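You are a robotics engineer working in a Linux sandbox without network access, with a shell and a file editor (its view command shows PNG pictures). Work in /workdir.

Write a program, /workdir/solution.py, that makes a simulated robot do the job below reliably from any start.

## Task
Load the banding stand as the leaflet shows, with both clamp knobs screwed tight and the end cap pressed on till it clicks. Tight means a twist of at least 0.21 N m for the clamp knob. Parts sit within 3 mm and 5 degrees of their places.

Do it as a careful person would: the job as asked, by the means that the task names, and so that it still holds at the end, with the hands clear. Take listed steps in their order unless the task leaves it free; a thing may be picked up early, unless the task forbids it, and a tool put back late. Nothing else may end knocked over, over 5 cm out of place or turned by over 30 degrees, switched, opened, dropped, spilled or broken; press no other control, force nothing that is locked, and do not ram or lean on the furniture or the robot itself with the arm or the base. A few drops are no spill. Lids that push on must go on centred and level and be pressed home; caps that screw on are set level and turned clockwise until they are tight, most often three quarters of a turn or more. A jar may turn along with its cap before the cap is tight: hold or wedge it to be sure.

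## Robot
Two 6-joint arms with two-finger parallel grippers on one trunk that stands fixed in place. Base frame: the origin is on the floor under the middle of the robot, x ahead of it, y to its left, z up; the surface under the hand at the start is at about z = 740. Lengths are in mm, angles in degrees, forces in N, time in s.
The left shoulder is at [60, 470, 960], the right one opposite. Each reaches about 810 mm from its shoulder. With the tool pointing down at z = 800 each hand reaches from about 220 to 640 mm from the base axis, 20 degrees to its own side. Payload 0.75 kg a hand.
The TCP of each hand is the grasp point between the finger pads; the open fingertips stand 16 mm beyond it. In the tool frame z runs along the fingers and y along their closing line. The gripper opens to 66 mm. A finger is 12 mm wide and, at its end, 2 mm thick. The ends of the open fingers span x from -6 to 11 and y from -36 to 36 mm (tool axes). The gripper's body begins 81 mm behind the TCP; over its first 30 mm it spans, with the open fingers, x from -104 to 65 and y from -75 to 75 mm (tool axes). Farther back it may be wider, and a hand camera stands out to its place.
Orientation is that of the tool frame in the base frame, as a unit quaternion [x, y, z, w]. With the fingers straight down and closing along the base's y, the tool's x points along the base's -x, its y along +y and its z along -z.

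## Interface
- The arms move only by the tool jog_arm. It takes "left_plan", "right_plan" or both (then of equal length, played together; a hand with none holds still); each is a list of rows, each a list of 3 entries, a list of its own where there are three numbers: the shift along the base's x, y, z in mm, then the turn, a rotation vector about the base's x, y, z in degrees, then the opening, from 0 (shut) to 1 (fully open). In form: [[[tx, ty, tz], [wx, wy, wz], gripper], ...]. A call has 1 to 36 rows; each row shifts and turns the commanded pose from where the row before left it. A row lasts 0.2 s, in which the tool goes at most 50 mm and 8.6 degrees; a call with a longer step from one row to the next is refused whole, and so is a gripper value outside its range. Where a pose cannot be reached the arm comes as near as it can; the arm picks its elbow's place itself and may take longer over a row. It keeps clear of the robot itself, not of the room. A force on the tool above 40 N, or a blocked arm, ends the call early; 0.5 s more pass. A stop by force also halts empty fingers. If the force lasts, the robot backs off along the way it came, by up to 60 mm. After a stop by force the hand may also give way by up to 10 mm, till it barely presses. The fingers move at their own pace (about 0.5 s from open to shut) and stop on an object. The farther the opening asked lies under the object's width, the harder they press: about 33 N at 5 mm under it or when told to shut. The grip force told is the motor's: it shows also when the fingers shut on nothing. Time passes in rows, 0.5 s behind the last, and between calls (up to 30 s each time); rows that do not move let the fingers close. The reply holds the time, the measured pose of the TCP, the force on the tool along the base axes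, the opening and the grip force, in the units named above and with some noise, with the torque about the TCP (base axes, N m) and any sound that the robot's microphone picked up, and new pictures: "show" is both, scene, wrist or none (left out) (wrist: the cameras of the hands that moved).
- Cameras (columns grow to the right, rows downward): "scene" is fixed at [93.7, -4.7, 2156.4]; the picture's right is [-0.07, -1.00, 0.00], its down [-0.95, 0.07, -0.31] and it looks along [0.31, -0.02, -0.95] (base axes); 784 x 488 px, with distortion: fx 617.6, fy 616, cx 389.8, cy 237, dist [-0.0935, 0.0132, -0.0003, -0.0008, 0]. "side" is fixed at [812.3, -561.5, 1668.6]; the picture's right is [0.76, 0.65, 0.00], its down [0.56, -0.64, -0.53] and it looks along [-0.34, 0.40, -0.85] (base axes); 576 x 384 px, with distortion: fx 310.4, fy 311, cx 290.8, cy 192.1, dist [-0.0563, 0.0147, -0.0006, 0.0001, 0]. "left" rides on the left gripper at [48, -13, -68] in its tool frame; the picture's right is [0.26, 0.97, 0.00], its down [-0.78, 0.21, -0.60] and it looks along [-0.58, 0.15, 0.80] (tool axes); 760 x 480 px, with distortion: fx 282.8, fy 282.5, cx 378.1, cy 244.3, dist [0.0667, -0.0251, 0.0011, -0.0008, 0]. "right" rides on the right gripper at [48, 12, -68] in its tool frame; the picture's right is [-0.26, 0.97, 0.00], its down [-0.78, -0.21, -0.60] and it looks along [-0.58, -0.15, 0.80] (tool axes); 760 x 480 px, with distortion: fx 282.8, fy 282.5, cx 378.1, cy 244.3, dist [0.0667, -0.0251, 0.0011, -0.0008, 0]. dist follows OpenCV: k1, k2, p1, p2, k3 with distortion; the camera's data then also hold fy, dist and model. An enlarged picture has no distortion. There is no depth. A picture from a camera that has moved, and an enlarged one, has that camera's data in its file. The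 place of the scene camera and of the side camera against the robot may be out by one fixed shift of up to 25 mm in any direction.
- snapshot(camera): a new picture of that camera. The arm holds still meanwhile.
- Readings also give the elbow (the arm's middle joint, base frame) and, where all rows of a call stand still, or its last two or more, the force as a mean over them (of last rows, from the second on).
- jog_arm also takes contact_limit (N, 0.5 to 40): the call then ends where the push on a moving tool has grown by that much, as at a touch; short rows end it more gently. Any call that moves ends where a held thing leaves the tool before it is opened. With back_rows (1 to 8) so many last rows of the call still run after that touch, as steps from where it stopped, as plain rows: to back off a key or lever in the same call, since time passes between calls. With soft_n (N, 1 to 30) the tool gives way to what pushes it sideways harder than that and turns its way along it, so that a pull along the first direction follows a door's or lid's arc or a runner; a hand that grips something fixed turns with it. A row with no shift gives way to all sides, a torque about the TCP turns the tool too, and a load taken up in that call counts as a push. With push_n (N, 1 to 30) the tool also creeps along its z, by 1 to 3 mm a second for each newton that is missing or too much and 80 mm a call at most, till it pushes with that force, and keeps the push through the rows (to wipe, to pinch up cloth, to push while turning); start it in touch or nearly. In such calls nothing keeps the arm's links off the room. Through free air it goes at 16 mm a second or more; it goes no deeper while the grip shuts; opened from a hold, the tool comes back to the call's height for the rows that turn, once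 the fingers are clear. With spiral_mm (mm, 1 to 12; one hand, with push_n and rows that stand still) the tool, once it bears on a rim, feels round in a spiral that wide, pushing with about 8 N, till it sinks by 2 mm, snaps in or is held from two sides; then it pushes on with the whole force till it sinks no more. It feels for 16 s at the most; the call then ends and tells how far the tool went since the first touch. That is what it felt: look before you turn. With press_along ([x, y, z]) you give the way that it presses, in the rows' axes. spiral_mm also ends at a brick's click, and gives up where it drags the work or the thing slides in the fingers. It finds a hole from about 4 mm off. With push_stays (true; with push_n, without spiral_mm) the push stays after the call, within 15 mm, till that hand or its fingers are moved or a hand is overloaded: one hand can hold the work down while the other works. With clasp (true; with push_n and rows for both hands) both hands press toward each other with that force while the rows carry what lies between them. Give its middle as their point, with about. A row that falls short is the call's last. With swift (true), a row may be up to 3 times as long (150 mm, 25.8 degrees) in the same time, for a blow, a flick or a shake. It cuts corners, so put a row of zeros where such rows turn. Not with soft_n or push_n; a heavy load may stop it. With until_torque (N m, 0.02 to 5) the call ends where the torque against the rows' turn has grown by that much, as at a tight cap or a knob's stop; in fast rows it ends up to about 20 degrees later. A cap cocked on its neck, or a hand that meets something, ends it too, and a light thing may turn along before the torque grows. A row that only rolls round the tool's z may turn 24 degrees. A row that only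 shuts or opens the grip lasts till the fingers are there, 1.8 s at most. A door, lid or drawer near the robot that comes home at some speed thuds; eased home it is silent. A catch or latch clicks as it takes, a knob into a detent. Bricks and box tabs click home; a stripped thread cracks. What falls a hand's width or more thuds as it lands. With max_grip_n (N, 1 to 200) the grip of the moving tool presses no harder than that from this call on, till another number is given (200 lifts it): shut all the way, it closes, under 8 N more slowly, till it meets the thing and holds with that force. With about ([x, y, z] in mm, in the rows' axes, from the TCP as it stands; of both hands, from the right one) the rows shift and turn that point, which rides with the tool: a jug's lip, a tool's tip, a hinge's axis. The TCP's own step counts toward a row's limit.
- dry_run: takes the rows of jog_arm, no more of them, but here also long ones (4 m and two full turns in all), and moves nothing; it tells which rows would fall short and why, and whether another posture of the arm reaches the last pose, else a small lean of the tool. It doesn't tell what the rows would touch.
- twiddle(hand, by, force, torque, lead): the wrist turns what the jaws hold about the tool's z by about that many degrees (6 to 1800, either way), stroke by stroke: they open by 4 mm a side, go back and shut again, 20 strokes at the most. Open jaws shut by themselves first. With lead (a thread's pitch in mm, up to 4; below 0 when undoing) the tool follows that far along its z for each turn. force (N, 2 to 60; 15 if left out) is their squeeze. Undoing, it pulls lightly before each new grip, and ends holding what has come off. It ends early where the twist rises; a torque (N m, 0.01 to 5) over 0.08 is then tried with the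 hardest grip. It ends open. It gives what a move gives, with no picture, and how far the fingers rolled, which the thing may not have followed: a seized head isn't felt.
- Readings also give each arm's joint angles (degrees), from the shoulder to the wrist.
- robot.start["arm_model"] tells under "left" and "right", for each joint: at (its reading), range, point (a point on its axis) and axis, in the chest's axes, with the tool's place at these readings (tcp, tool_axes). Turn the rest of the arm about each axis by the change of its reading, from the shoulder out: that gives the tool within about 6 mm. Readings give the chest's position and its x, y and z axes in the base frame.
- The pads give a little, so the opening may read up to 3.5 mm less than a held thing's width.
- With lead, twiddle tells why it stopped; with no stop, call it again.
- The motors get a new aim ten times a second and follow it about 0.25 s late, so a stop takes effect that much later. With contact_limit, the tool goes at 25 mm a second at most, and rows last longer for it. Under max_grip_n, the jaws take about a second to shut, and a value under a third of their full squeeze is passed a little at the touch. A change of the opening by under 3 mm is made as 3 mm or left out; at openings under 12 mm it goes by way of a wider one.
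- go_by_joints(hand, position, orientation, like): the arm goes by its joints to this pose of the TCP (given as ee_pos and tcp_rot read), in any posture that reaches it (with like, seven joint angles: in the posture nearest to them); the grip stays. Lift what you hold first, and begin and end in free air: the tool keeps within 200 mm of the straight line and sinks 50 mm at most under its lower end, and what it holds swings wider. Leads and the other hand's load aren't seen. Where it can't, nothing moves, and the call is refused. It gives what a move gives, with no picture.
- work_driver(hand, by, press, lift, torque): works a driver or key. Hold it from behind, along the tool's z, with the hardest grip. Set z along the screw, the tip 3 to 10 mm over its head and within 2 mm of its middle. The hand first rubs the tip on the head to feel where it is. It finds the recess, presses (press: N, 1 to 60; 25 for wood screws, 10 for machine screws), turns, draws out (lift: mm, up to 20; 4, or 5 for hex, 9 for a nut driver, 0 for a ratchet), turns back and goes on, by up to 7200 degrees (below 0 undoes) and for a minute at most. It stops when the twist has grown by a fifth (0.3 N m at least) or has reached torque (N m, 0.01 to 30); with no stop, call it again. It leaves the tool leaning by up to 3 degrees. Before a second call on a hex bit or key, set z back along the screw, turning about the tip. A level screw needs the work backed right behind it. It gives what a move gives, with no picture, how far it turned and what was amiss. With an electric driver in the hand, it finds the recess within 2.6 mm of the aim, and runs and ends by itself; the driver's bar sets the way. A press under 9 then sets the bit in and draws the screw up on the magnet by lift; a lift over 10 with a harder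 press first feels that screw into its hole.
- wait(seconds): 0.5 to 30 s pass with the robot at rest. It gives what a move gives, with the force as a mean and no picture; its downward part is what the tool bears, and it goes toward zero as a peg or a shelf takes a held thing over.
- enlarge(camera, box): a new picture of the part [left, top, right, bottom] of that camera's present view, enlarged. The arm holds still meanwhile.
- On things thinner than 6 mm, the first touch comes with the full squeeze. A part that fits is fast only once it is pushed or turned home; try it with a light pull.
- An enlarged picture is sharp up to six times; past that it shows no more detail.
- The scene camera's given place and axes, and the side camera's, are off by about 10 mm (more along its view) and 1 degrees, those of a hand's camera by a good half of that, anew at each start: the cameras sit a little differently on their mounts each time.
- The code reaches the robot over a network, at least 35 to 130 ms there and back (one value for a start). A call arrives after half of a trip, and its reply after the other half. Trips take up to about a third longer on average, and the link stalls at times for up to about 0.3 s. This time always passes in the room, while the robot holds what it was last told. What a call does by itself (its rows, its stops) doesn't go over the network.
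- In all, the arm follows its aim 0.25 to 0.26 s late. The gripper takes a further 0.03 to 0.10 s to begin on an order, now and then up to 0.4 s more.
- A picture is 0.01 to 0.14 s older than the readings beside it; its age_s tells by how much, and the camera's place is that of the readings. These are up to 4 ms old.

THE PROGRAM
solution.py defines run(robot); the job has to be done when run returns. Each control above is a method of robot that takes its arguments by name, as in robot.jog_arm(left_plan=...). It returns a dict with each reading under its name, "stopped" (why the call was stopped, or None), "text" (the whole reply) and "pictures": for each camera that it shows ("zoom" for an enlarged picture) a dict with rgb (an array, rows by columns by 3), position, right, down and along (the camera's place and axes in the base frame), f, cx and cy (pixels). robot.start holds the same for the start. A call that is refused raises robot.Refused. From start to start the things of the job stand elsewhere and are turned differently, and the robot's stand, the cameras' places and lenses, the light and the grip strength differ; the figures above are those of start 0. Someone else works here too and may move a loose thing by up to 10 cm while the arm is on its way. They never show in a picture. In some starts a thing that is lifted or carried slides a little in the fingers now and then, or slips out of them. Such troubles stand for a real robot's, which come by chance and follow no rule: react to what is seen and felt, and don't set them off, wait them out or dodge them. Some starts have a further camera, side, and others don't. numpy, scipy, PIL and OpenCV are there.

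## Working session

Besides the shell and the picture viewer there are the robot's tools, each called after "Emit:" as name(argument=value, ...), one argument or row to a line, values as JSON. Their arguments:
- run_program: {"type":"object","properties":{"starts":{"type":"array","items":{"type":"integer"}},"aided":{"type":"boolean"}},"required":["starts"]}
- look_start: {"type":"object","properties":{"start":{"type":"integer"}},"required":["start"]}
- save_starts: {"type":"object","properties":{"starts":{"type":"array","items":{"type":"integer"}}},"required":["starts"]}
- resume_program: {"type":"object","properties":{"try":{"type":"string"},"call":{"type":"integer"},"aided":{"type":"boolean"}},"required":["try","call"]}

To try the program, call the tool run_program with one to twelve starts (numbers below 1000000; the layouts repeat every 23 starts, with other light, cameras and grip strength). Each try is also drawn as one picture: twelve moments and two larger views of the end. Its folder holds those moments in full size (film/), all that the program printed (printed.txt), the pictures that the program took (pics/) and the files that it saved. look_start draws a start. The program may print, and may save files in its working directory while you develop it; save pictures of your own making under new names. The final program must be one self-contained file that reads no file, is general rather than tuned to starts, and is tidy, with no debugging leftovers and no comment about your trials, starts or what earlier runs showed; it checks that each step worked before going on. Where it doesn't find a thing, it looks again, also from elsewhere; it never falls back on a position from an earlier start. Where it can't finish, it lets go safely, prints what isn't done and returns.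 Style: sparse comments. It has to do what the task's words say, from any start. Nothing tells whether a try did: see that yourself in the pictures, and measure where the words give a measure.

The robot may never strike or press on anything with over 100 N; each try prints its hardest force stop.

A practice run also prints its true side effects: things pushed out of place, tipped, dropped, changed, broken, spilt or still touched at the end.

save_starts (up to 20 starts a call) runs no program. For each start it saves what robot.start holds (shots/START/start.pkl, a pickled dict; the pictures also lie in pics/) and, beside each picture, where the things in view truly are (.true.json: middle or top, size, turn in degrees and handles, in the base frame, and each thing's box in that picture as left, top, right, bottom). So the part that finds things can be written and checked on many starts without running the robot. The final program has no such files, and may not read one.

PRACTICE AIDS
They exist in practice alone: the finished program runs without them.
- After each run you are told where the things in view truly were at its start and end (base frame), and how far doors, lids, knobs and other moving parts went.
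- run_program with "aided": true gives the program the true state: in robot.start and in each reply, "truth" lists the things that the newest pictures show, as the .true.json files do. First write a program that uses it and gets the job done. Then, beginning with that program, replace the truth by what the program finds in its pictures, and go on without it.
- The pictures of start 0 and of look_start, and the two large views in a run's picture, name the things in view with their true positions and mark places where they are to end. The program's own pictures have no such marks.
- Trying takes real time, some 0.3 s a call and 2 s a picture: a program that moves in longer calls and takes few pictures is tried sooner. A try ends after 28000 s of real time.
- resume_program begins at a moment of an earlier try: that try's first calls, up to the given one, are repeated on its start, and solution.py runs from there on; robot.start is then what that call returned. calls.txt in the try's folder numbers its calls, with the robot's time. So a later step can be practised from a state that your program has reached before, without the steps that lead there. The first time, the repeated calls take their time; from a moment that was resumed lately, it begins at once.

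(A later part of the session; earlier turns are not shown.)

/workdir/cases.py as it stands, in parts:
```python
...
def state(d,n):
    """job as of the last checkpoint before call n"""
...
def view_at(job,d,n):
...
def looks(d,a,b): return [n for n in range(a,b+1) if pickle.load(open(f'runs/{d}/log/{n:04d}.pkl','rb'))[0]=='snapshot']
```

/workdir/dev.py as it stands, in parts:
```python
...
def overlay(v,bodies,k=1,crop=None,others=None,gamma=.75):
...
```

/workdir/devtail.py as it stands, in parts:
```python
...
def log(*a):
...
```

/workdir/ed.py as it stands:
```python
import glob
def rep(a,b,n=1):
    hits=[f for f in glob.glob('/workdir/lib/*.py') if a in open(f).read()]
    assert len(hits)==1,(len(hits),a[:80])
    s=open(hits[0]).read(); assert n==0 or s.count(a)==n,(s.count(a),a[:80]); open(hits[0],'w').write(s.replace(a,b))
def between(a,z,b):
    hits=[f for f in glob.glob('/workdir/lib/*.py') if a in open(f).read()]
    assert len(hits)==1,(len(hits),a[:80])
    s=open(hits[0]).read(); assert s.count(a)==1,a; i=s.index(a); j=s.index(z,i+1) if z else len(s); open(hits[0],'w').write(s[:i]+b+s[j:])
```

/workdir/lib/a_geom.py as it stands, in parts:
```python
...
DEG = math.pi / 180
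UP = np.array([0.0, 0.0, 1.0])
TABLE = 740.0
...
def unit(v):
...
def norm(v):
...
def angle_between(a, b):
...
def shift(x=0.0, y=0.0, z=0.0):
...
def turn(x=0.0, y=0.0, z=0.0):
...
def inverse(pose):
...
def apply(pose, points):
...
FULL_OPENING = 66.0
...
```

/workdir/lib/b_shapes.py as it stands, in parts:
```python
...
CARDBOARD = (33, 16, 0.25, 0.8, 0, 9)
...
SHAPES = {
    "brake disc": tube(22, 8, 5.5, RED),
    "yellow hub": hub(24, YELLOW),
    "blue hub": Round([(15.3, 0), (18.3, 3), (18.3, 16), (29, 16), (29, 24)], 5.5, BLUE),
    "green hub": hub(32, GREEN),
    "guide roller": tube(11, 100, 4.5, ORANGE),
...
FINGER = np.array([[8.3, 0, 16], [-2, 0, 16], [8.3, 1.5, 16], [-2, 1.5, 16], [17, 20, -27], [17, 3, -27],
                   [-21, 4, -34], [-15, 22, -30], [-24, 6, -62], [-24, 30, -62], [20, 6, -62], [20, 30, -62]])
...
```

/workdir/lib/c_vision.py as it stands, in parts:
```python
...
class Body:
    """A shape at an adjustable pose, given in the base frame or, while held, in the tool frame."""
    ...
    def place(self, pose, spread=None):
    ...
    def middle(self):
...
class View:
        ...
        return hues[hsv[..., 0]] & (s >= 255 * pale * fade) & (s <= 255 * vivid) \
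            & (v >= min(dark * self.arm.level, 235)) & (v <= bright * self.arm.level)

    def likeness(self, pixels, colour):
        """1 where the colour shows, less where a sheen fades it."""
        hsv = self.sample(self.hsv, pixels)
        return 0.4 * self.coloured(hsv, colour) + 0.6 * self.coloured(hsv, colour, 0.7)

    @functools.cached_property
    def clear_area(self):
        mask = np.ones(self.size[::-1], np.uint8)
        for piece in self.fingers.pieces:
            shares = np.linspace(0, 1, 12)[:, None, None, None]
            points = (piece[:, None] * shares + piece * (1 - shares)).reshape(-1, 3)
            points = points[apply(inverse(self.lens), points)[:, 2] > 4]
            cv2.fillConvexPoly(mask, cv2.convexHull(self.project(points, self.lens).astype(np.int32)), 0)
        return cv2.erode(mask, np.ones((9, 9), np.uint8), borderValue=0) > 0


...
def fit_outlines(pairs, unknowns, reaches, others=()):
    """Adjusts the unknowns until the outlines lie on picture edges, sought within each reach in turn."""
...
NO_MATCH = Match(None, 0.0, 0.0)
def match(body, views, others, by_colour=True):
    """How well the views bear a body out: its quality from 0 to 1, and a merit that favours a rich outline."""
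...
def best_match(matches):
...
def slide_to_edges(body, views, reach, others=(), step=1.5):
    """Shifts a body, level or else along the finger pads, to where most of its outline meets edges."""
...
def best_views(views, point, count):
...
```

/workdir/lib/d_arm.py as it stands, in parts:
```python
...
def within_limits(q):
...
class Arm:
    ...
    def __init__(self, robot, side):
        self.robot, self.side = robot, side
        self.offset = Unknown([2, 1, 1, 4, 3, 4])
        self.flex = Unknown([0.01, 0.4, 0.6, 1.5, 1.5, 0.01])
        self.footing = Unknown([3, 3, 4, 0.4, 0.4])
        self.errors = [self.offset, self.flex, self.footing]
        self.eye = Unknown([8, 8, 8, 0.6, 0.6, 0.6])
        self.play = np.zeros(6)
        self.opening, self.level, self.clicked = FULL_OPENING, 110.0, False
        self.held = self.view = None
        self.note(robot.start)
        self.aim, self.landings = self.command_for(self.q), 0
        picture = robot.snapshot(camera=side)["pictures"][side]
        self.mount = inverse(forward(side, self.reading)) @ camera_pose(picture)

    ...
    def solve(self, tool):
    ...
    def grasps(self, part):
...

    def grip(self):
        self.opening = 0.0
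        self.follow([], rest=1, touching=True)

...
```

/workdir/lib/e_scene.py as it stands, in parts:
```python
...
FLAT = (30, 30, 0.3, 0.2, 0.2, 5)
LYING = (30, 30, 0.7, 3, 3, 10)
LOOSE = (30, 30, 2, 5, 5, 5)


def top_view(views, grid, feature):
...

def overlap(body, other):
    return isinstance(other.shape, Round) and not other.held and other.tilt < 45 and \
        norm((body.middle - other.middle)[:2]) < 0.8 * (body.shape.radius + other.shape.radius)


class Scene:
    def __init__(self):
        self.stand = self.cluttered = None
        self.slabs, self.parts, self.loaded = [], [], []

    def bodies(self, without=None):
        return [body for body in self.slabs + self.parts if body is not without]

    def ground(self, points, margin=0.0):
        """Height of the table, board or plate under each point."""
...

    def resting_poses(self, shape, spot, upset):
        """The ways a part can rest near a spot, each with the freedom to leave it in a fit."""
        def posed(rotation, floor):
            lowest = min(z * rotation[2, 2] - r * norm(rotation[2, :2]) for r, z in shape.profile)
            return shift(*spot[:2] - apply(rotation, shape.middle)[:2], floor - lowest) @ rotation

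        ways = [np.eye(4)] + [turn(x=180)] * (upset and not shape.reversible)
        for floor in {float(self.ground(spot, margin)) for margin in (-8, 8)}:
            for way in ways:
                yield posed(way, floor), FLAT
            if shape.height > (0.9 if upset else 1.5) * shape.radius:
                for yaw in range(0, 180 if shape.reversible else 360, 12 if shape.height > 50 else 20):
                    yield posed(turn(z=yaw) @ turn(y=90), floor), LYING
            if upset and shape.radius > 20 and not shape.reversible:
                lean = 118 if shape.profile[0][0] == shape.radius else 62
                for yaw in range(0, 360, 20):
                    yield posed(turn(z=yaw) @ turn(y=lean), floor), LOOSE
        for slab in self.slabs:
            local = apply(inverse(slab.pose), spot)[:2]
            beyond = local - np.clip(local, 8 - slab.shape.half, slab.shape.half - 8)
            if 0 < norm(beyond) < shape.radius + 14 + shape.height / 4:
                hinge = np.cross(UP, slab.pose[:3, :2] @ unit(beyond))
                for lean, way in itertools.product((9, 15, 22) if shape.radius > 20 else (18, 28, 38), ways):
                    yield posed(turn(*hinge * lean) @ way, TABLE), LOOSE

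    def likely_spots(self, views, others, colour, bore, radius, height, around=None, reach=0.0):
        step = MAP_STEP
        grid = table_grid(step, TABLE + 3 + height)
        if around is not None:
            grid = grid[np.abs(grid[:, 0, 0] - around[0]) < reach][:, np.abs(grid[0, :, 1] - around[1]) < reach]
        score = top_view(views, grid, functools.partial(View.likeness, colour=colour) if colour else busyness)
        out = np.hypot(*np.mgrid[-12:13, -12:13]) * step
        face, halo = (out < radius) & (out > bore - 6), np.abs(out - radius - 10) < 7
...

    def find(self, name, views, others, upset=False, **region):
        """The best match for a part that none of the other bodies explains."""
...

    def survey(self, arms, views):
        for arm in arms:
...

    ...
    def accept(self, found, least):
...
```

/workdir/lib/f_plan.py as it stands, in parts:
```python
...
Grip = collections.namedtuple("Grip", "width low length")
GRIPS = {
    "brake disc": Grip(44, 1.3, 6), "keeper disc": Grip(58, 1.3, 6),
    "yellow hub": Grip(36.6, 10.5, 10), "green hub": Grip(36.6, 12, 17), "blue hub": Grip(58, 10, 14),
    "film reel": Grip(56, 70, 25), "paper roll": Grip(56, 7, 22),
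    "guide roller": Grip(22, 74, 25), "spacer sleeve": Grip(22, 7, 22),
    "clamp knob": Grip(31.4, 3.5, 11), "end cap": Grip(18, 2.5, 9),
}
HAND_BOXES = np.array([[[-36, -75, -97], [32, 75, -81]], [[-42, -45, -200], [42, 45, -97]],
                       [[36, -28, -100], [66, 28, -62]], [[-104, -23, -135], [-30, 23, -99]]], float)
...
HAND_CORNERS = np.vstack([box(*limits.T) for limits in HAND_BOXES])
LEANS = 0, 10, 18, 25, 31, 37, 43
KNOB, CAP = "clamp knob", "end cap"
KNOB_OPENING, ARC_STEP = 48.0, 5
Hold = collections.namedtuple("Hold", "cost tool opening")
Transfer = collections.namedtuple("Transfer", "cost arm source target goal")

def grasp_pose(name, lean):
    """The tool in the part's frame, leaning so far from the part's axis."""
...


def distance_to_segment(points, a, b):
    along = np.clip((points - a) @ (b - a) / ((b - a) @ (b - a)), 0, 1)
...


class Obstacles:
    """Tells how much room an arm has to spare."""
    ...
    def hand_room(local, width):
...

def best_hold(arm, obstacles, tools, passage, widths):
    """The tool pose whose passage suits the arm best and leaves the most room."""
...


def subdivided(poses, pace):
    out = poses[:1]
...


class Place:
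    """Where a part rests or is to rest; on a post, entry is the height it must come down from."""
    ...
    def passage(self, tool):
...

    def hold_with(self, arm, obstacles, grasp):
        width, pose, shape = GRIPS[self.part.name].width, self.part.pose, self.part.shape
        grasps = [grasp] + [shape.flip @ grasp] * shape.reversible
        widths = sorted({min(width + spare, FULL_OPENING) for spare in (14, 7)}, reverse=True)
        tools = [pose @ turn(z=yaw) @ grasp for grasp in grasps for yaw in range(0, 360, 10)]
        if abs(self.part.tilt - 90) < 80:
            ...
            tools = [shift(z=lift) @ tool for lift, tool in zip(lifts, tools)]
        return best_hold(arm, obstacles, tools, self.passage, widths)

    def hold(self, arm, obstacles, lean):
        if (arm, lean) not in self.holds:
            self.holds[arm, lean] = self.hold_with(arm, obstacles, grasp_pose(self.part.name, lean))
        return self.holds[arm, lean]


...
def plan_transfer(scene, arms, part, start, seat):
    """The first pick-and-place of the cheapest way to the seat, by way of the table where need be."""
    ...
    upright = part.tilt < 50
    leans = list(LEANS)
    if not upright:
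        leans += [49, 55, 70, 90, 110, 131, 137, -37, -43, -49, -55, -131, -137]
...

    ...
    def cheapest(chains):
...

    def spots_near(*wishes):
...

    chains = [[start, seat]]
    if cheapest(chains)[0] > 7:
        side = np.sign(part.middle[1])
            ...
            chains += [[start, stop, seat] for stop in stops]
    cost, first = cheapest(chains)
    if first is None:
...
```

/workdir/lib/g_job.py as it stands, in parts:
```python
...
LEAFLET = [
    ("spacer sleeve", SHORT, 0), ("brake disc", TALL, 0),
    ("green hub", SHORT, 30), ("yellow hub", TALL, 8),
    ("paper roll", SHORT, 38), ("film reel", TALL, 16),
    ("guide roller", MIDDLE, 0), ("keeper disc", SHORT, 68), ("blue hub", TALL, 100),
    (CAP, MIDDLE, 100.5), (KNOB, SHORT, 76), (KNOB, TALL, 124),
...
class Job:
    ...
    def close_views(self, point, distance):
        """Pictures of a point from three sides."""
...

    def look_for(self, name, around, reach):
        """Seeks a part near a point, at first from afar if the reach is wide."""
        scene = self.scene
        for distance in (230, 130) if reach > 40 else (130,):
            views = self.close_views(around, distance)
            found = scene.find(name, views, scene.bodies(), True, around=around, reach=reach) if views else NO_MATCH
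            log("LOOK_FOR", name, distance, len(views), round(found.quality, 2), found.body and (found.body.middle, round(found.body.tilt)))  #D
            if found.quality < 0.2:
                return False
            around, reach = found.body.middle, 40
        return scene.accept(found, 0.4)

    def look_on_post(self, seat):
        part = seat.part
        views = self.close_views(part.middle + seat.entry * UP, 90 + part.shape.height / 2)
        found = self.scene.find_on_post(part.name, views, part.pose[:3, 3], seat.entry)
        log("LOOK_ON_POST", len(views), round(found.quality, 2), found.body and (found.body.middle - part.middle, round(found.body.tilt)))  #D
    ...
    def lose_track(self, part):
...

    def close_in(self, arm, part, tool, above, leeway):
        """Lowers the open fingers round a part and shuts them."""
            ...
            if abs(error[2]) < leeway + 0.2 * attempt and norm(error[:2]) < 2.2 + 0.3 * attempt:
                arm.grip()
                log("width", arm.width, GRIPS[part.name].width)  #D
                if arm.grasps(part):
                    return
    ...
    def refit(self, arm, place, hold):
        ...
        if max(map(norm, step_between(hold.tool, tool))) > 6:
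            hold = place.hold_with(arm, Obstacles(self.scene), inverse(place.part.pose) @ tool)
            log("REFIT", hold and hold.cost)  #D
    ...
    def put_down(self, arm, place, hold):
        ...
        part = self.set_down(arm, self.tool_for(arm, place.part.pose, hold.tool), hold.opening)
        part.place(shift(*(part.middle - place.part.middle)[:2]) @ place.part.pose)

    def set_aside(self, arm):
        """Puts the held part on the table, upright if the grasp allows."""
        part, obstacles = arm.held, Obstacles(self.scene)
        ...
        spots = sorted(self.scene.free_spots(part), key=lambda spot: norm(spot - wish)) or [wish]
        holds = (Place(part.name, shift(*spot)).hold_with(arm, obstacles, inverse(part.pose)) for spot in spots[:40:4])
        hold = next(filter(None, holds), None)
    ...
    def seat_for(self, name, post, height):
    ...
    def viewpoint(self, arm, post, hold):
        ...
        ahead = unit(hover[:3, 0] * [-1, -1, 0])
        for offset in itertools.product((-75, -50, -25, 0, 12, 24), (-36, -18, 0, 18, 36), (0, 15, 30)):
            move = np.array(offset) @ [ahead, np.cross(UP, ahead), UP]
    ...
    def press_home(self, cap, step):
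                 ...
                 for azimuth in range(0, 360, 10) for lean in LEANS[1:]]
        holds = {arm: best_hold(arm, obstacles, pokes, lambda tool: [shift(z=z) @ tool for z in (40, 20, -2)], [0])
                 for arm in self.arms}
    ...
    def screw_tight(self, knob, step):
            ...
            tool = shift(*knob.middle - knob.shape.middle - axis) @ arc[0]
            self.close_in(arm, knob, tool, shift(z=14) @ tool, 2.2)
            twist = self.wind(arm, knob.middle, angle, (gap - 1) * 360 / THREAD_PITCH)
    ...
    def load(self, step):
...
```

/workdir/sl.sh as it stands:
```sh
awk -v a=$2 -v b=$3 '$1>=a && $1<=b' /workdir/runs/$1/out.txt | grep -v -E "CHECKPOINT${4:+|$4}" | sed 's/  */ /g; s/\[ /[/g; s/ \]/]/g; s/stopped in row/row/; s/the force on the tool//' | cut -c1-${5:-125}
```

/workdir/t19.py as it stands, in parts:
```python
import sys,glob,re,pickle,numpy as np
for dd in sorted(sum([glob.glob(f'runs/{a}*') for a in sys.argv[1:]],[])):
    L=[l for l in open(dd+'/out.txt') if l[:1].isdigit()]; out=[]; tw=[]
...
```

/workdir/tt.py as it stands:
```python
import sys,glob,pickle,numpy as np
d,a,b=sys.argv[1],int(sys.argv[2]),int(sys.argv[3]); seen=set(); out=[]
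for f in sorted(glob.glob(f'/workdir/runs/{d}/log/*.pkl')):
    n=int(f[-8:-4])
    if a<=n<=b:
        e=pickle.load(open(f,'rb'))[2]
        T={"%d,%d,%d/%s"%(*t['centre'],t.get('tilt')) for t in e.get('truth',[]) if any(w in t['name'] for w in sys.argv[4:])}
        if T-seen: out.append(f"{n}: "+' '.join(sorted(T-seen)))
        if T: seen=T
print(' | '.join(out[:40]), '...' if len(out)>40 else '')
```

```bash
cd /workdir && for s in 27 31 46 34; do echo "# $s"; grep -E "TROUBLE|DROPPED|LOOK_|REVISED|STOP" runs/023_start$s/out.txt | grep -v "STOP dropped" | sed 's/array//g; s/  */ /g; s/\.0,/,/g' | cut -c1-105 > x/o_$s.txt; done; grep -A7 "DROPPED film" x/o_27.txt; grep -A5 "DROPPED blue" x/o_27.txt; echo; grep -A7 "DROPPED paper" x/o_31.txt; echo; grep -A9 DROPPED x/o_46.txt; echo; grep -A16 "DROPPED film" x/o_34.txt; python tt.py 023_start27 500 706 blue;  python tt.py 023_start31 200 535 paper; python tt.py 023_start46 100 397 green
```

```text
# 27
# 31
# 46
# 34
301 DROPPED film reel [([211, -73, 768.0], 90)]
301 TROUBLE the film reel slipped out of the fingers
310 LOOK_ON_POST 3 0.12 (([ -6.6, -0.9, 115.7]), 1)
316 LOOK_FOR film reel 230 3 0.07 (([ 514.4, -186. , 782.3]), 91)
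370 REVISED []
434 DROPPED guide roller [([325, 5, 791.0], 0)]
434 TROUBLE the arm was stopped on its way
497 REVISED []
581 DROPPED blue hub [([504, 231, 760.0], 180)]
581 TROUBLE the blue hub slipped out of the fingers
590 LOOK_FOR blue hub 230 3 0.85 (([506.1, 231.9, 760.1]), 180)
596 LOOK_FOR blue hub 130 3 0.8 (([505.9, 231.7, 760.4]), 180)
596 TROUBLE no way to grasp the blue hub
597 TROUBLE no way to grasp the blue hub

245 DROPPED paper roll [([620, -371, 767.0], 9)]
245 TROUBLE the paper roll slipped out of the fingers
254 LOOK_FOR paper roll 230 3 0.18 (([ 604.4, -356.9, 767.9]), 91)
308 REVISED ['paper roll']
314 LOOK_FOR paper roll 130 3 0.44 (([ 606. , -374.3, 761.4]), 12)
318 TROUBLE the paper roll is not where it was
325 LOOK_FOR paper roll 230 3 0.24 (([ 604.3, -377. , 767.9]), 89)
331 LOOK_FOR paper roll 130 3 0.45 (([ 606. , -375.1, 761.5]), 12)

115 DROPPED green hub [([435, 235, 771.0], 44)]
115 TROUBLE the green hub slipped out of the fingers
124 LOOK_FOR green hub 230 3 0.36 (([437.3, 240.1, 762.1]), 16)
130 LOOK_FOR green hub 130 3 0.32 (([437.2, 239.2, 767.4]), 23)
184 REVISED ['green hub']
191 LOOK_FOR green hub 130 3 0.31 (([436.1, 239.9, 765.2]), 21)
198 LOOK_ON_POST 3 0.03 (([-10.6, -13.7, 7.2]), 28)
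240 REVISED ['green hub']
247 LOOK_FOR green hub 130 3 0.3 (([437.1, 239.5, 764.3]), 18)
253 LOOK_FOR green hub 130 3 0.32 (([437.2, 239.6, 761.6]), 16)

301 DROPPED film reel [([761, 353, 768.0], 90)]
301 TROUBLE the film reel slipped out of the fingers
309 LOOK_FOR film reel 230 3 0.76 (([756.4, 354.1, 768.7]), 90)
313 LOOK_FOR film reel 130 2 0.47 (([757.5, 355.2, 768.3]), 89)
334 TROUBLE the film reel is not where it was
342 LOOK_FOR film reel 230 3 0.81 (([539.8, 51.7, 790.1]), 0)
348 LOOK_FOR film reel 130 3 0.7 (([539.2, 52. , 790.7]), 0)
360 TROUBLE the post is not where it was
361 STOP stopped in row 23 (right hand): the held thing left the tool; the commanded pose is now the meas
418 REVISED ['film reel']
424 LOOK_FOR film reel 130 3 0.73 (([581.3, -22.8, 768.2]), 90)
435 TROUBLE the post is not where it was
496 REVISED []
529 DROPPED guide roller [([651, 170, 798.0], 1)]
529 TROUBLE the guide roller slipped out of the fingers
538 LOOK_FOR guide roller 230 3 0.72 (([645.7, 172.1, 798.6]), 0)
544 LOOK_FOR guide roller 130 3 0.76 (([645. , 172.4, 799.2]), 0)
500: 506,197,760/0 | 577: 508,196,760/2 | 578: 507,196,789/0 | 580: 504,231,761/179 | 581: 504,231,760/180 
205: 562,-514,763/0 | 241: 562,-513,763/0 | 242: 562,-514,794/1 | 244: 620,-371,767/9 
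100: 458,338,764/0 | 112: 458,338,795/1 | 114: 435,235,771/44 
```

```bash
cd /workdir && cat > t20.py <<'EOF'
from cases import *
import dev; dev.log=lambda *a:None
ims=[]
for a in sys.argv[1:]:
    d,n0,n1,name=a.split(','); job=state(d,int(n1))
    for n in looks(d,int(n0),int(n1))[:3]:
        v=view_at(job,d,n); T=[t for m in range(n,n-40,-1) for t in pickle.load(open(f'runs/{d}/log/{m:04d}.pkl','rb'))[2].get('truth',[]) if name in t['name']]
        ims.append(overlay(v,[],1,(np.array(T[0]['centre'],float),125)))
ims+=[0*ims[0]]*(-len(ims)%6)
cv2.imwrite('v/a.png',np.vstack([np.hstack(ims[i:i+6]) for i in range(0,len(ims),6)])[...,::-1])
EOF
python t20.py 023_start27,591,596,blue 023_start31,309,314,paper 023_start46,125,130,green 023_start34,355,360,reel; bash sl.sh 023_start34 314 361 "XX" 110;  bash sl.sh 023_start34 424 440 "XX" 110; python tt.py 023_start34 310 520 reel
```

```text
315 confirm film reel 0.82 [-1.1 -1.2 0.5] 2.1 [100, 97]
317 confirm film reel 0.78 [-0.4 0.3 1.1] 0.2 [100, 96]
318 close_in [1.1 0.9 3.2] [-2.8 0. 0.9]
319 width 55.4 56
321 confirm film reel 0.67 [-0.9 -0.2 0.9] 1.0 [100, 96]
324 confirm film reel 0.81 [1.2 0.1 1.] 2.6 [100, 89]
326 lower 0.0 [0.4 0.7 1.8] [-0.6 0.3 -0.2] 55.4
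329 plan film reel right 3.1 direct tilt 0 (0.4, 31, [55, 55, 52, -3, 42, 6]) (0.8, 31, [30, 46, 62, 0, 40, 0]
332 confirm film reel 0.75 [4.8 2.5 -0.7] 0.1 [52, 100]
334 confirm film reel 0.15 [5. 7.1 -0.1] 0.0 [61, 100]
334 TROUBLE the film reel is not where it was
342 LOOK_FOR film reel 230 3 0.81 (array([539.8, 51.7, 790.1]), 0)
348 LOOK_FOR film reel 130 3 0.7 (array([539.2, 52. , 790.7]), 0)
348 plan film reel right 4.4 direct tilt 0 (1.1, 43, [47, 58, 50, 5, 29, -6]) (1.3, 43, [25, 43, 73, 38, 29, -
351 confirm film reel 0.76 [4.6 3. -0.8] 0.3 [48, 100]
353 confirm film reel 0.81 [0.1 -0.1 -0.4] 0.3 [100, 96]
354 close_in [2. -0.5 -0.7] [0.3 1.2 2.]
355 width 54.0 56
357 confirm film reel 0.74 [-0.5 0.3 -0.1] 0.2 [100, 96]
357 viewpoint [0. 0. 0.] -0.0
359 confirm film reel 0.67 [0. -0. 0.1] 0.1 [100, 96]
360 confirm tip 0.0 [0, 0]
360 TROUBLE the post is not where it was
361 HEARD thud
361 STOP row 23 (right hand): the held thing left the tool; the commanded pose is now the measured
424 LOOK_FOR film reel 130 3 0.73 (array([581.3, -22.8, 768.2]), 90)
424 plan film reel right 6.8 direct tilt 90 (3.5, 47, [53, 63, 55, -56, 45, -92]) (1.3, 43, [25, 43, 73, 38, 2
426 confirm film reel 0.65 [-0.6 0.1 -0.6] 1.3 [100, 88]
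428 confirm film reel 0.67 [-0.2 -0.1 -0.5] 0.1 [100, 100]
429 close_in [0.6 0.1 0.5] [-3.7 -4.3 1.9]
430 width 55.1 56
432 confirm film reel 0.75 [0.4 -0. 0.3] 1.1 [100, 96]
432 viewpoint [0. 0. 0.] -0.0
434 confirm film reel 0.72 [0.1 0. -0.1] 0.3 [100, 95]
435 confirm tip 0.0 [0, 0]
435 TROUBLE the post is not where it was
438 lower 0.0 [1.5 0.1 1.2] [-2.1 -4.1 0.1] 55.1
310: 761,353,768/90 | 319: 762,353,768/90 | 320: 760,355,793/90 | 322: 566,99,1018/148 | 323: 463,68,820/177 | 325: 461,69,798/179 | 326: 461,68,791/179 | 328: 460,68,790/180 | 333: 545,51,790/180 | 355: 546,51,790/180 | 356: 545,51,818/179 | 358: 613,-169,969/180 | 361: 580,-27,768/90 | 362: 581,-27,768/90 | 430: 581,-26,768/90 | 431: 580,-28,795/90 | 432: 579,-28,795/90 | 433: 610,-165,969/0 | 436: 421,-29,820/1 | 437: 420,-31,800/0 | 438: 424,-31,791/0 | 440: 424,-31,790/0 | 502: 425,-31,790/0 | 503: 424,-31,819/0 | 505: 593,-130,972/0 | 508: 618,-154,935/0 | 509: 618,-154,937/0 | 510: 617,-154,930/0 | 511: 618,-153,915/1 | 512: 618,-153,894/1 | 513: 617,-154,876/1 | 514: 617,-154,857/1 | 515: 618,-153,838/1 | 516: 617,-153,820/0 
```

View /workdir/v/a.png

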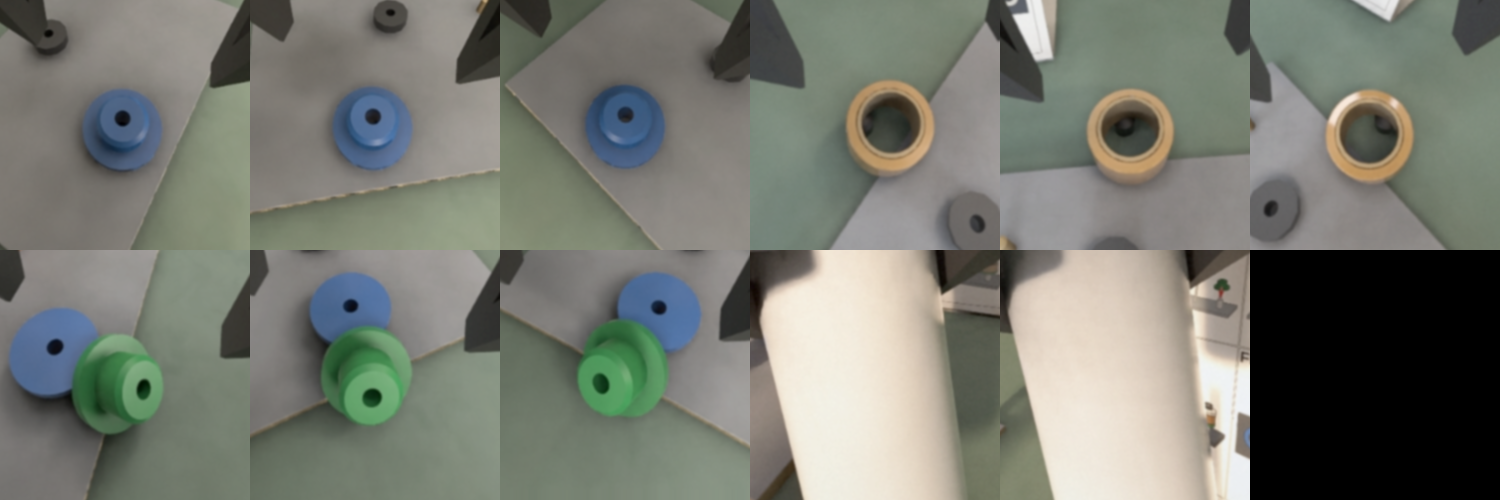

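```bash
cd /workdir && python - <<'EOF'
import glob,re,collections
R=collections.defaultdict(list)
for f in glob.glob('runs/02[123]*/out.txt'):
    for l in open(f):
        m=re.search(r'plan (.*?) (left|right).*\(\S+, (\d+), \[[^\]]*\]\)$',l.strip())
        if m: key=(m.group(1),int(m.group(3)))
        if 'viewpoint' in l: R[key].append(float(l.split()[-1]))
names=sorted({k[0] for k in R})
for n in names: print(n,' '.join(f'L{k[1]}:{len(v)}x{min(v):.1f}' for k,v in sorted(R.items()) if k[0]==n))
EOF
cat > t21.py <<'EOF'
from cases import *
import dev; dev.log=lambda *a:None
job=state('022_start29',60); sc=job.scene
rng=np.random.default_rng(0)
for name,tilts in (('yellow hub',(129,180)),('green hub',(118,180)),('blue hub',(50,180)),('paper roll',(90,)),('film reel',(90,)),('guide roller',(90,)),('spacer sleeve',(90,)),(CAP,(90,180)),(KNOB,(90,180)),('brake disc',(90,)),('keeper disc',(90,))):
    if sys.argv[1:] and not any(a in name for a in sys.argv[1:]): continue
    part=next(p for p in sc.parts if p.name==name); home=part.pose; step=next(s for s in LEAFLET if s[0]==name); out=[]
    for tilt in tilts:
        out.append(f'| {tilt}:')
        for xy in ((400,-20),(380,-330),(560,-15),(350,200)):
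            Rm=turn(z=rng.uniform(0,360))@turn(y=tilt); low=min(z*Rm[2,2]-r*norm(Rm[2,:2]) for r,z in part.shape.profile)
            part.place(shift(*xy,TABLE-low)@Rm); t0=time.time()
            try: m=plan_transfer(sc,job.arms,part,Place(name,part.pose),job.seat_for(*step)); out.append(f'{m.goal.part.tilt:.0f}/{m.cost:.0f}')
            except Trouble: out.append('NO')
            out[-1]+=f'({time.time()-t0:.0f}s)'
    part.place(home); print(name,*out,flush=True)
EOF
timeout 570 python t21.py
```

```text
blue hub L18:8x1.4 L25:4x1.4 L31:3x1.5 L37:1x1.5 L43:3x1.6
brake disc L37:13x1.3 L43:9x1.4
clamp knob L10:2x1.2 L18:14x1.2 L25:22x1.3 L31:7x1.1 L37:9x1.3 L43:8x1.1
end cap L10:8x1.3 L18:2x1.3 L25:6x1.3 L43:2x1.3 L49:1x1.3
film reel L18:3x1.1 L25:4x0.3 L31:7x0.3 L37:1x0.6 L43:6x-0.0 L49:1x0.2
green hub L18:11x1.3 L25:6x1.3 L43:4x1.2
guide roller L10:1x1.5 L18:11x1.5 L25:1x1.3 L31:1x1.3 L37:4x1.1 L43:1x1.0 L49:1x1.6
keeper disc L0:3x1.3 L10:6x1.4 L18:8x1.4 L25:3x1.4
paper roll L0:2x1.4 L10:4x1.4 L18:8x1.3 L25:5x1.4 L31:1x1.5
spacer sleeve L10:8x1.5 L18:3x1.5 L25:2x1.6 L31:3x1.6 L49:2x1.3 L55:5x1.4
yellow hub L31:12x1.0 L37:9x0.9
yellow hub | 129: NO(0s) NO(0s) NO(0s) NO(0s) | 180: NO(0s) NO(0s) NO(0s) NO(0s)
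green hub | 118: NO(0s) NO(0s) NO(0s) NO(0s) | 180: NO(0s) NO(0s) NO(0s) NO(0s)
blue hub | 50: 0/3(0s) 0/5(0s) 0/6(3s) 0/4(3s) | 180: NO(1s) NO(0s) NO(0s) NO(0s)
paper roll | 90: 0/8(5s) 0/7(1s) 0/7(5s) 0/8(4s)
film reel | 90: 0/9(3s) 0/6(1s) 90/3(6s) 0/7(3s)
guide roller | 90: 0/9(3s) 0/7(3s) 0/7(4s) 0/6(3s)
spacer sleeve | 90: 0/8(2s) 0/8(4s) 0/7(3s) 0/7(5s)
end cap | 90: 0/8(1s) 0/7(0s) 0/7(0s) 0/10(2s) | 180: 90/8(4s) 90/8(4s) 90/7(4s) 90/7(5s)
clamp knob | 90: 0/11(3s) 0/7(4s) 90/8(6s) 0/8(3s) | 180: 90/7(5s) 90/8(4s) 90/7(4s) 90/7(5s)
brake disc | 90: 0/10(3s) 0/7(1s) NO(2s) 0/8(3s)
keeper disc | 90: 0/8(5s) 0/8(3s) 0/6(0s) 0/8(4s)
```

```bash
cd /workdir && python - <<'EOF'
import pickle,numpy as np
for n in (358,361,433,436):
    nm,k,e=pickle.load(open(f'/workdir/runs/023_start34/log/{n:04d}.pkl','rb'))
    print(n,len(k['right_plan']),e['right_ee_pos'],e['right_contact_force'],e['right_width'],e['right_joint angles'])
EOF
grep -n "JOINT_LOW" lib/a_geom.py; grep -n "GRIPS\|grasps(" lib/*.py | cut -c1-150; grep -n -A32 "^class Body" lib/*.py | cut -d- -f3- 
```

```text
358 10 [611.2, -167.7, 1001.5] [7.1, 3.0, -1.6] 54.0 [23.7, 31.9, 0.0, 64.1, 22.1, 47.9, -32.1]
361 23 [457.3, -27.3, 854.7] [-1.0, -1.0, 1.0] 5.9 [61.6, 52.8, 0.0, 56.0, -47.2, 71.2, 101.0]
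433 36 [607.0, -165.0, 1002.3] [6.3, 3.1, -1.7] 55.1 [23.8, 30.8, 0.0, 66.4, 24.0, 46.1, -33.5]
436 24 [419.2, -26.7, 859.8] [0.8, -0.2, 0.0] 55.1 [65.5, 49.1, 0.0, 63.0, -48.7, 72.4, 107.2]
107:JOINT_LOW = np.array([-170, -100, 28, -168, 11, -168])
lib/d_arm.py:110:        if self.held and not self.grasps(self.held):
lib/d_arm.py:114:    def grasps(self, part):
lib/d_arm.py:115:        return -6 < self.width - GRIPS[part.name].width < 3.5
lib/f_plan.py:5:GRIPS = {
lib/f_plan.py:26:    grip, height = GRIPS[name], SHAPES[name].height
lib/f_plan.py:161:        width, pose, shape = GRIPS[self.part.name].width, self.part.pose, self.part.shape
lib/f_plan.py:206:             if Obstacles.hand_room(apply(inverse(grasp_pose(part.name, lean)), skin), GRIPS[part.name].width + 7) > -0.5]
lib/g_job.py:203:                log("width", arm.width, GRIPS[part.name].width)  #D
lib/g_job.py:204:                if arm.grasps(part):
lib/g_job.py:224:        self.close_in(arm, part, tool, above, 0.7 + GRIPS[part.name].length / 9)
lib/g_job.py:306:        if arm.held and arm.grasps(arm.held):
lib/c_vision.py:9:class Body:
    """A shape at an adjustable pose, given in the base frame or, while held, in the tool frame."""

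    def __init__(self, shape, pose, spread=(30, 30, 0.1, 0.05, 0.05, 5), name="", held=False):
        self.shape, self.name, self.held, self.fast = shape, name, held, False
        self.place(pose, spread)

    def place(self, pose, spread=None):
        self.origin = pose
        self.change = Unknown(self.change.spread if spread is None else spread)

    def locate(self):
        x = self.change.x
        return shift(*x[:3]) @ turn_about(apply(self.origin, self.shape.middle), x[3:]) @ self.origin

    pose = property(locate)

    @property
    def middle(self):
        return apply(self.origin, self.shape.middle) + self.change.x[:3]

    @property
    def tilt(self):
        return angle_between(self.pose[:3, 2], UP)


def camera_pose(picture):
    pose = shift(*picture["position"])
    u, _, v = np.linalg.svd(np.array([picture[k] for k in ("right", "down", "along")], float).T)
    pose[:3, :3] = u @ v
    return pose
```

```bash
cd /workdir && grep -n "JOINT_HIGH =" lib/a_geom.py; cat > x/e104.py <<'EOF'
from ed import *
rep('''HAND_BOXES = np.array''', '''FLANGE_GRIP = Grip(58, 1.3, 6)
# tilts from which an overturned hub drops onto its underside
RIGHTING = {"yellow hub": (40, 55, 67), "green hub": (30, 45, 58), "blue hub": (50, 70, 84)}
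HAND_BOXES = np.array''')
rep('LEANS = 0, 10, 18, 25, 31, 37, 43\n', 'LEANS = 0, 10, 18, 25, 31, 37, 43\nODD_LEANS = 49, 55, 70, 90, 110, 122, 131, 137, -37, -43, -49, -55, -80, -122, -131, -137\n')
rep('"cost tool opening"', '"cost tool width opening"')
between('def grasp_pose(', 'def distance_to_segment', '''def grip_for(name, lean):
    return FLANGE_GRIP if name in ("yellow hub", "green hub") and lean in ODD_LEANS else GRIPS[name]


def grasp_pose(name, lean):
    """The tool in the part's frame, leaning so far from the part's axis."""
    grip, (_, low, high) = grip_for(name, lean), max(SHAPES[name].walls)
    pad = np.array([3.15 + 5.15 * math.sin(2 * lean * DEG), 0, 16 - grip.length / 6 - 4 * (60 < abs(lean) < 120)])
    tool = turn(y=180 - lean) @ shift(*-pad)
    tips = apply(tool, FINGER[:2])[:, 2]
    if abs(lean) <= 60:
        return shift(z=grip.low - tips.min()) @ tool
    return shift(z=(low + high) / 2 if abs(lean) < 120 else high - 1.5 - tips.max()) @ tool


''')
between('def best_hold(', 'def subdivided', '''def best_hold(arm, obstacles, tools, passage, width):
    """The tool pose whose passage suits the arm best and leaves the most room."""
    rated, best = [], None
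    openings = sorted({min(width + spare, FULL_OPENING) for spare in (14, 7)}, reverse=True) if width else [0]
    for tool in tools:
        if tool[2, 2] > -0.45 or not within_limits(arm.solve(tool)):
            continue
        path = [arm.solve(pose) for pose in passage(tool)]
        if all(within_limits(q) for q in path) and np.abs(np.diff(path, axis=0)).max() < 45:
            lean = angle_between(tool[:3, 2], -UP)
            cost = max(map(posture_cost, path)) + ((lean - 15) / 28) ** 2 + max(0, lean - 56) / 2
            rated.append((cost + (tool[2, 1] / 0.2) ** 2 + 2 * max(0, tool[2, 0]), tool, path))
    for cost, tool, path in sorted(rated, key=lambda item: item[0]):
        for rank, opening in enumerate(openings):
            if best and cost + 0.7 * rank >= best.cost:
                break
            room = math.inf
            for q in path[::-1]:
                room = min(room, obstacles.room(arm, q, opening))
                if room < 0:
                    break
            else:
                total = cost + 0.7 * rank + 3 * math.exp(-room / 3)
                if not best or total < best.cost:
                    best = Hold(total, tool, width, opening)
    return best


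''')
rep('''    def hold_with(self, arm, obstacles, grasp):
        width, pose, shape = GRIPS[self.part.name].width, self.part.pose, self.part.shape
''','''    def hold_with(self, arm, obstacles, grasp, width):
        pose, shape = self.part.pose, self.part.shape
''')
rep('''        widths = sorted({min(width + spare, FULL_OPENING) for spare in (14, 7)}, reverse=True)
        tools''','        tools')
rep('self.passage, widths)','self.passage, width)')
rep('''            self.holds[arm, lean] = self.hold_with(arm, obstacles, grasp_pose(self.part.name, lean))''',
'''            name = self.part.name
            self.holds[arm, lean] = self.hold_with(arm, obstacles, grasp_pose(name, lean), grip_for(name, lean).width)''')
between('    leans = list(LEANS)\n', '    @functools.cache\n    def transfer', '''    leans = [lean for lean in (LEANS if upright else LEANS + ODD_LEANS) if Obstacles.hand_room(
        apply(inverse(grasp_pose(part.name, lean)), shape.skin(4.0)), grip_for(part.name, lean).width + 7) > -0.5]

''')
between('    chains = [[start, seat]]\n', '    cost, first = cheapest(chains)', '''    def tilted(tilt):
        return [Place(part.name, shape.resting(turn(z=yaw) @ turn(y=tilt), spot))
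                for spot in spots_near((380, 230 * side)) for yaw in range(0, 180 if shape.reversible else 360, 30)]

    chains, side = [[start, seat]], np.sign(part.middle[1])
    if cheapest(chains)[0] > 7:
        stands = [Place(part.name, shift(*spot)) for spot in spots_near((340, 0), (300, 70), (300, -70), (370, 300 * side))]
        chains += [[start, stand, seat] for stand in stands]
        if cheapest(chains)[0] > 16:
            lying = tilted(90) if not upright and shape.height > 0.9 * shape.radius else []
            chains += [[start, stop, stand, seat] for stop in stands + lying for stand in stands if stop is not stand]
            chains += [[start, stop, seat] for stop in lying]
            for tilt in RIGHTING.get(part.name, ()):
                if not upright and cheapest(chains)[1] is None:
                    chains += [[start, *stop, brink] for brink in tilted(tilt) for stop in [(), *zip(lying)]]
''')
rep('''    @functools.cache
    def skin(self, spacing):
        path = [(self.bore, 0)''','''    def resting(self, rotation, spot):
        """The pose in which the shape, turned so, touches the level of a spot with its middle above it."""
        lowest = min(z * rotation[2, 2] - r * norm(rotation[2, :2]) for r, z in self.profile)
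        return shift(*spot[:2] - apply(rotation, self.middle)[:2], spot[2] - lowest) @ rotation

    @functools.cache
    def skin(self, spacing):
        path = [(self.bore, 0)''')
rep('if self.held and not self.grasps(self.held):','if self.held and not self.grasps():')
rep('''    def grasps(self, part):
        return -6 < self.width - GRIPS[part.name].width < 3.5''','''    def grasps(self):
        return -6 < self.width - self.span < 3.5''')
rep('''    def grip(self):
        self.opening = 0.0
''','''    def grip(self, span):
        self.opening, self.span = 0.0, span
''')
rep('self.opening, self.level, self.clicked = FULL_OPENING, 110.0, False','self.opening, self.span, self.level, self.clicked = FULL_OPENING, 0.0, 110.0, False')
rep('def close_in(self, arm, part, tool, above, leeway):','def close_in(self, arm, part, tool, above, width, leeway):')
rep('''                arm.grip()
                log("width", arm.width, GRIPS[part.name].width)  #D
                if arm.grasps(part):''','''                arm.grip(width)
                log("width", arm.width, width)  #D
                if arm.grasps():''')
rep('self.close_in(arm, part, tool, above, 0.7 +','self.close_in(arm, part, tool, above, hold.width, 0.7 +')
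rep('shift(z=14) @ tool, 2.2)','shift(z=14) @ tool, GRIPS[KNOB].width, 2.2)')
rep('arm.grasps(arm.held)','arm.grasps()')
rep('inverse(place.part.pose) @ tool)','inverse(place.part.pose) @ tool, arm.span)')
rep('inverse(part.pose)) for spot in spots[:40:4])','inverse(part.pose), arm.span)\n                 for spot in spots[:40:4])')
rep('for z in (40, 20, -2)], [0])','for z in (40, 20, -2)], 0)')
rep('(-36, -18, 0, 18, 36), (0, 15, 30)','(-60, -36, -18, 0, 18, 36, 60), (0, 15, 30)')
rep('''        part.place(shift(*(part.middle - place.part.middle)[:2]) @ place.part.pose)
''','''        part.place(shift(*(part.middle - place.part.middle)[:2]) @ place.part.pose)
        if part.tilt > 5:
            self.lose_track(part)
''')
between('    def resting_poses(self', '    def likely_spots', '''    def resting_poses(self, shape, spot, upset):
        """The ways a part can rest on the ground near a spot, each with the freedom to leave it in a fit."""
        ways = [np.eye(4)] + [turn(x=180)] * (upset and not shape.reversible)
        for floor in {float(self.ground(spot, margin)) for margin in (-8, 8)}:
            foot = np.array([*spot[:2], floor])
            for way in ways:
                yield shape.resting(way, foot), FLAT
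            if shape.height > (0.9 if upset else 1.5) * shape.radius:
                for yaw in range(0, 180 if shape.reversible else 360, 12 if shape.height > 50 else 20):
                    yield shape.resting(turn(z=yaw) @ turn(y=90), foot), LYING
        for slab in self.slabs:
            local = apply(inverse(slab.pose), spot)[:2]
            beyond = local - np.clip(local, 8 - slab.shape.half, slab.shape.half - 8)
            if 0 < norm(beyond) < shape.radius + 14 + shape.height / 4:
                hinge = np.cross(UP, slab.pose[:3, :2] @ unit(beyond))
                for lean, way in itertools.product((9, 15, 22) if shape.radius > 20 else (18, 28, 38), ways):
                    yield shape.resting(turn(*hinge * lean) @ way, np.array([*spot[:2], TABLE])), LOOSE

    def propped_poses(self, shape, spot):
        """Poses of all tilts, for a part that rests on or against something."""
        for tilt in range(0, 91 if shape.reversible else 181, 18):
            count = max(1, round(18 * math.sin(tilt * DEG)))
            for yaw, rise in itertools.product(np.arange(count) * 360 / count, (2, 12, 24)):
                yield shape.resting(turn(z=yaw) @ turn(y=tilt), np.array([*spot[:2], self.ground(spot) + rise])), FREE

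''')
rep('LOOSE = (30, 30, 2, 5, 5, 5)\n','LOOSE = (30, 30, 2, 5, 5, 5)\nFREE = (30, 30, 10, 15, 15, 15)\n')
between('    def find(self, name', '    def survey(', '''    def find(self, name, views, others, upset=False, propped=False, **region):
        """The best match for a part that none of the other bodies explains."""
        shape, trials, matches = SHAPES[name], [], []
        signs = [(shape.colour, shape.bore, shape.radius, min(shape.height, 40 if shape.colour else 20))]
        if name == "film reel":
            signs = signs * upset + [(CARDBOARD, 0, 22, shape.height)]
        spots = [spot for sign in signs
                 for spot in itertools.islice(self.likely_spots(views, others, *sign, **region), 2 if propped else None)]
        for spot in spots:
            near, poses = best_views(views, (spot + [*spot[:2], TABLE]) / 2, 5), []
            for pose, freedom in self.propped_poses(shape, spot) if propped else self.resting_poses(shape, spot, upset):
                body = Body(shape, pose, freedom, name)
                score = slide_to_edges(body, near, 9 + shape.extent / 4 if shape.colour else 21, others)
                if not any(overlap(body, other) for other in others):
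                    poses.append((score, body, near))
            trials += sorted(poses, key=lambda trial: -trial[0])[:10 if propped else 3]
        for _, body, near in sorted(trials, key=lambda trial: -trial[0])[:5 if shape.colour and not propped else 10]:
            fit_outlines([(view, body) for view in near], [body.change], [4, 3] * propped + [2.5, 1.5, 1, 0.7], others)
            found = match(body, near, others)
            matches.append(found._replace(merit=found.merit * (0.85 if propped else 1.0 if body.tilt < 2 else 0.95)))
        return best_match(matches)

''')
between('def overlap(body, other):', 'class Scene:', '''def overlap(body, other):
    if not isinstance(other.shape, Round) or other.held or other.tilt > 45:
        return False
    apart = body.middle - other.middle
    return apart[2] < 0.4 * other.shape.height and norm(apart[:2]) < 0.8 * (body.shape.radius + other.shape.radius)


''')
between('    def look_for(self', '    def look_on_post', '''    def look_for(self, name, around, reach):
        """Seeks a part near a point, at first from afar if the reach is wide."""
        scene = self.scene
        for distance in (230, 130) if reach > 40 else (130,):
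            views, found = self.close_views(around, distance), NO_MATCH
            for propped in (False, True):
                if views and found.quality < 0.62:
                    more = scene.find(name, views, scene.bodies(), True, propped, around=around, reach=reach)
                    found = best_match([found, more])
            log("LOOK_FOR", name, distance, len(views), round(found.quality, 2), found.body and (found.body.middle, round(found.body.tilt)))  #D
            if found.quality < 0.2:
                return False
            around, reach = found.body.middle, 40
        return scene.accept(found, 0.45)

''')
EOF
PYTHONPATH=. python x/e104.py && cat > t22.py <<'EOF'
from cases import *
import dev,re; dev.log=lambda *a:None
for dd in sorted(sum([glob.glob(f'runs/{a}*') for a in sys.argv[1:]],[])):
    d=dd[5:]; cnt=collections.Counter()
    for l in open(dd+'/out.txt'):
        m=re.match(r'(\d+) LOOK_FOR (.*) (\d+) (\d) ([\d.]+) \(array\(\[(.*)\]\)',l)
        if not m or float(m[5])>=.62: continue
        cnt[m[2],m[3]]+=1
        if cnt[m[2],m[3]]>3: continue
        n=int(m[1]); name=m[2]; job=state(d,n); sc=job.scene; p=np.array(eval(m[6]))
        T=[t for k in range(n,n-30,-1) for t in pickle.load(open(f'runs/{d}/log/{k:04d}.pkl','rb'))[2].get('truth',[]) if all(w in t['name'] for w in name.split())]
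        t=min(T,key=lambda t:norm(t['centre']-p),default=None)
        sc.parts=[q for q in sc.parts if q.name!=name or (name==KNOB and t and norm(q.middle-p)>60)]
        ns=looks(d,n-9,n)[-int(m[4]):]; vs=[view_at(job,d,k) for k in ns]; t0=time.time()
        f=sc.find(name,vs,sc.bodies(),True,True,around=p,reach=150 if m[3]=='230' else 40)
        print(d[2:],n,name,m[3],m[5],'->',round(f.quality,2),f.body and (f.body.middle.round(),round(f.body.tilt)),t and (t['centre'],t['tilt']),'%.0fs'%(time.time()-t0),flush=True)
EOF
(timeout 560 python t21.py hub cap knob > x/o1.txt 2>&1 &); timeout 560 python t22.py 023 021_start10 021_start8 2>&1 | sed 's/array//; s/\.0,/,/g; s/\., */ /g'; cat x/o1.txt
```

```text
108:JOINT_HIGH = np.array([170, 68, 170, 168, 120, 168])
Traceback (most recent call last):
  File "/workdir/t22.py", line 10, in <module>
    n=int(m[1]); name=m[2]; job=state(d,n); sc=job.scene; p=np.(eval(m[6]))
                                ~~~~~^^^^^
  File "/workdir/cases.py", line 6, in state
    ck=max(k for k in (int(os.path.basename(f)[2:-4]) for f in glob.glob(f'runs/{d}/ck*.pkl')) if k<=max(n,70))
ValueError: max() iterable argument is empty
```

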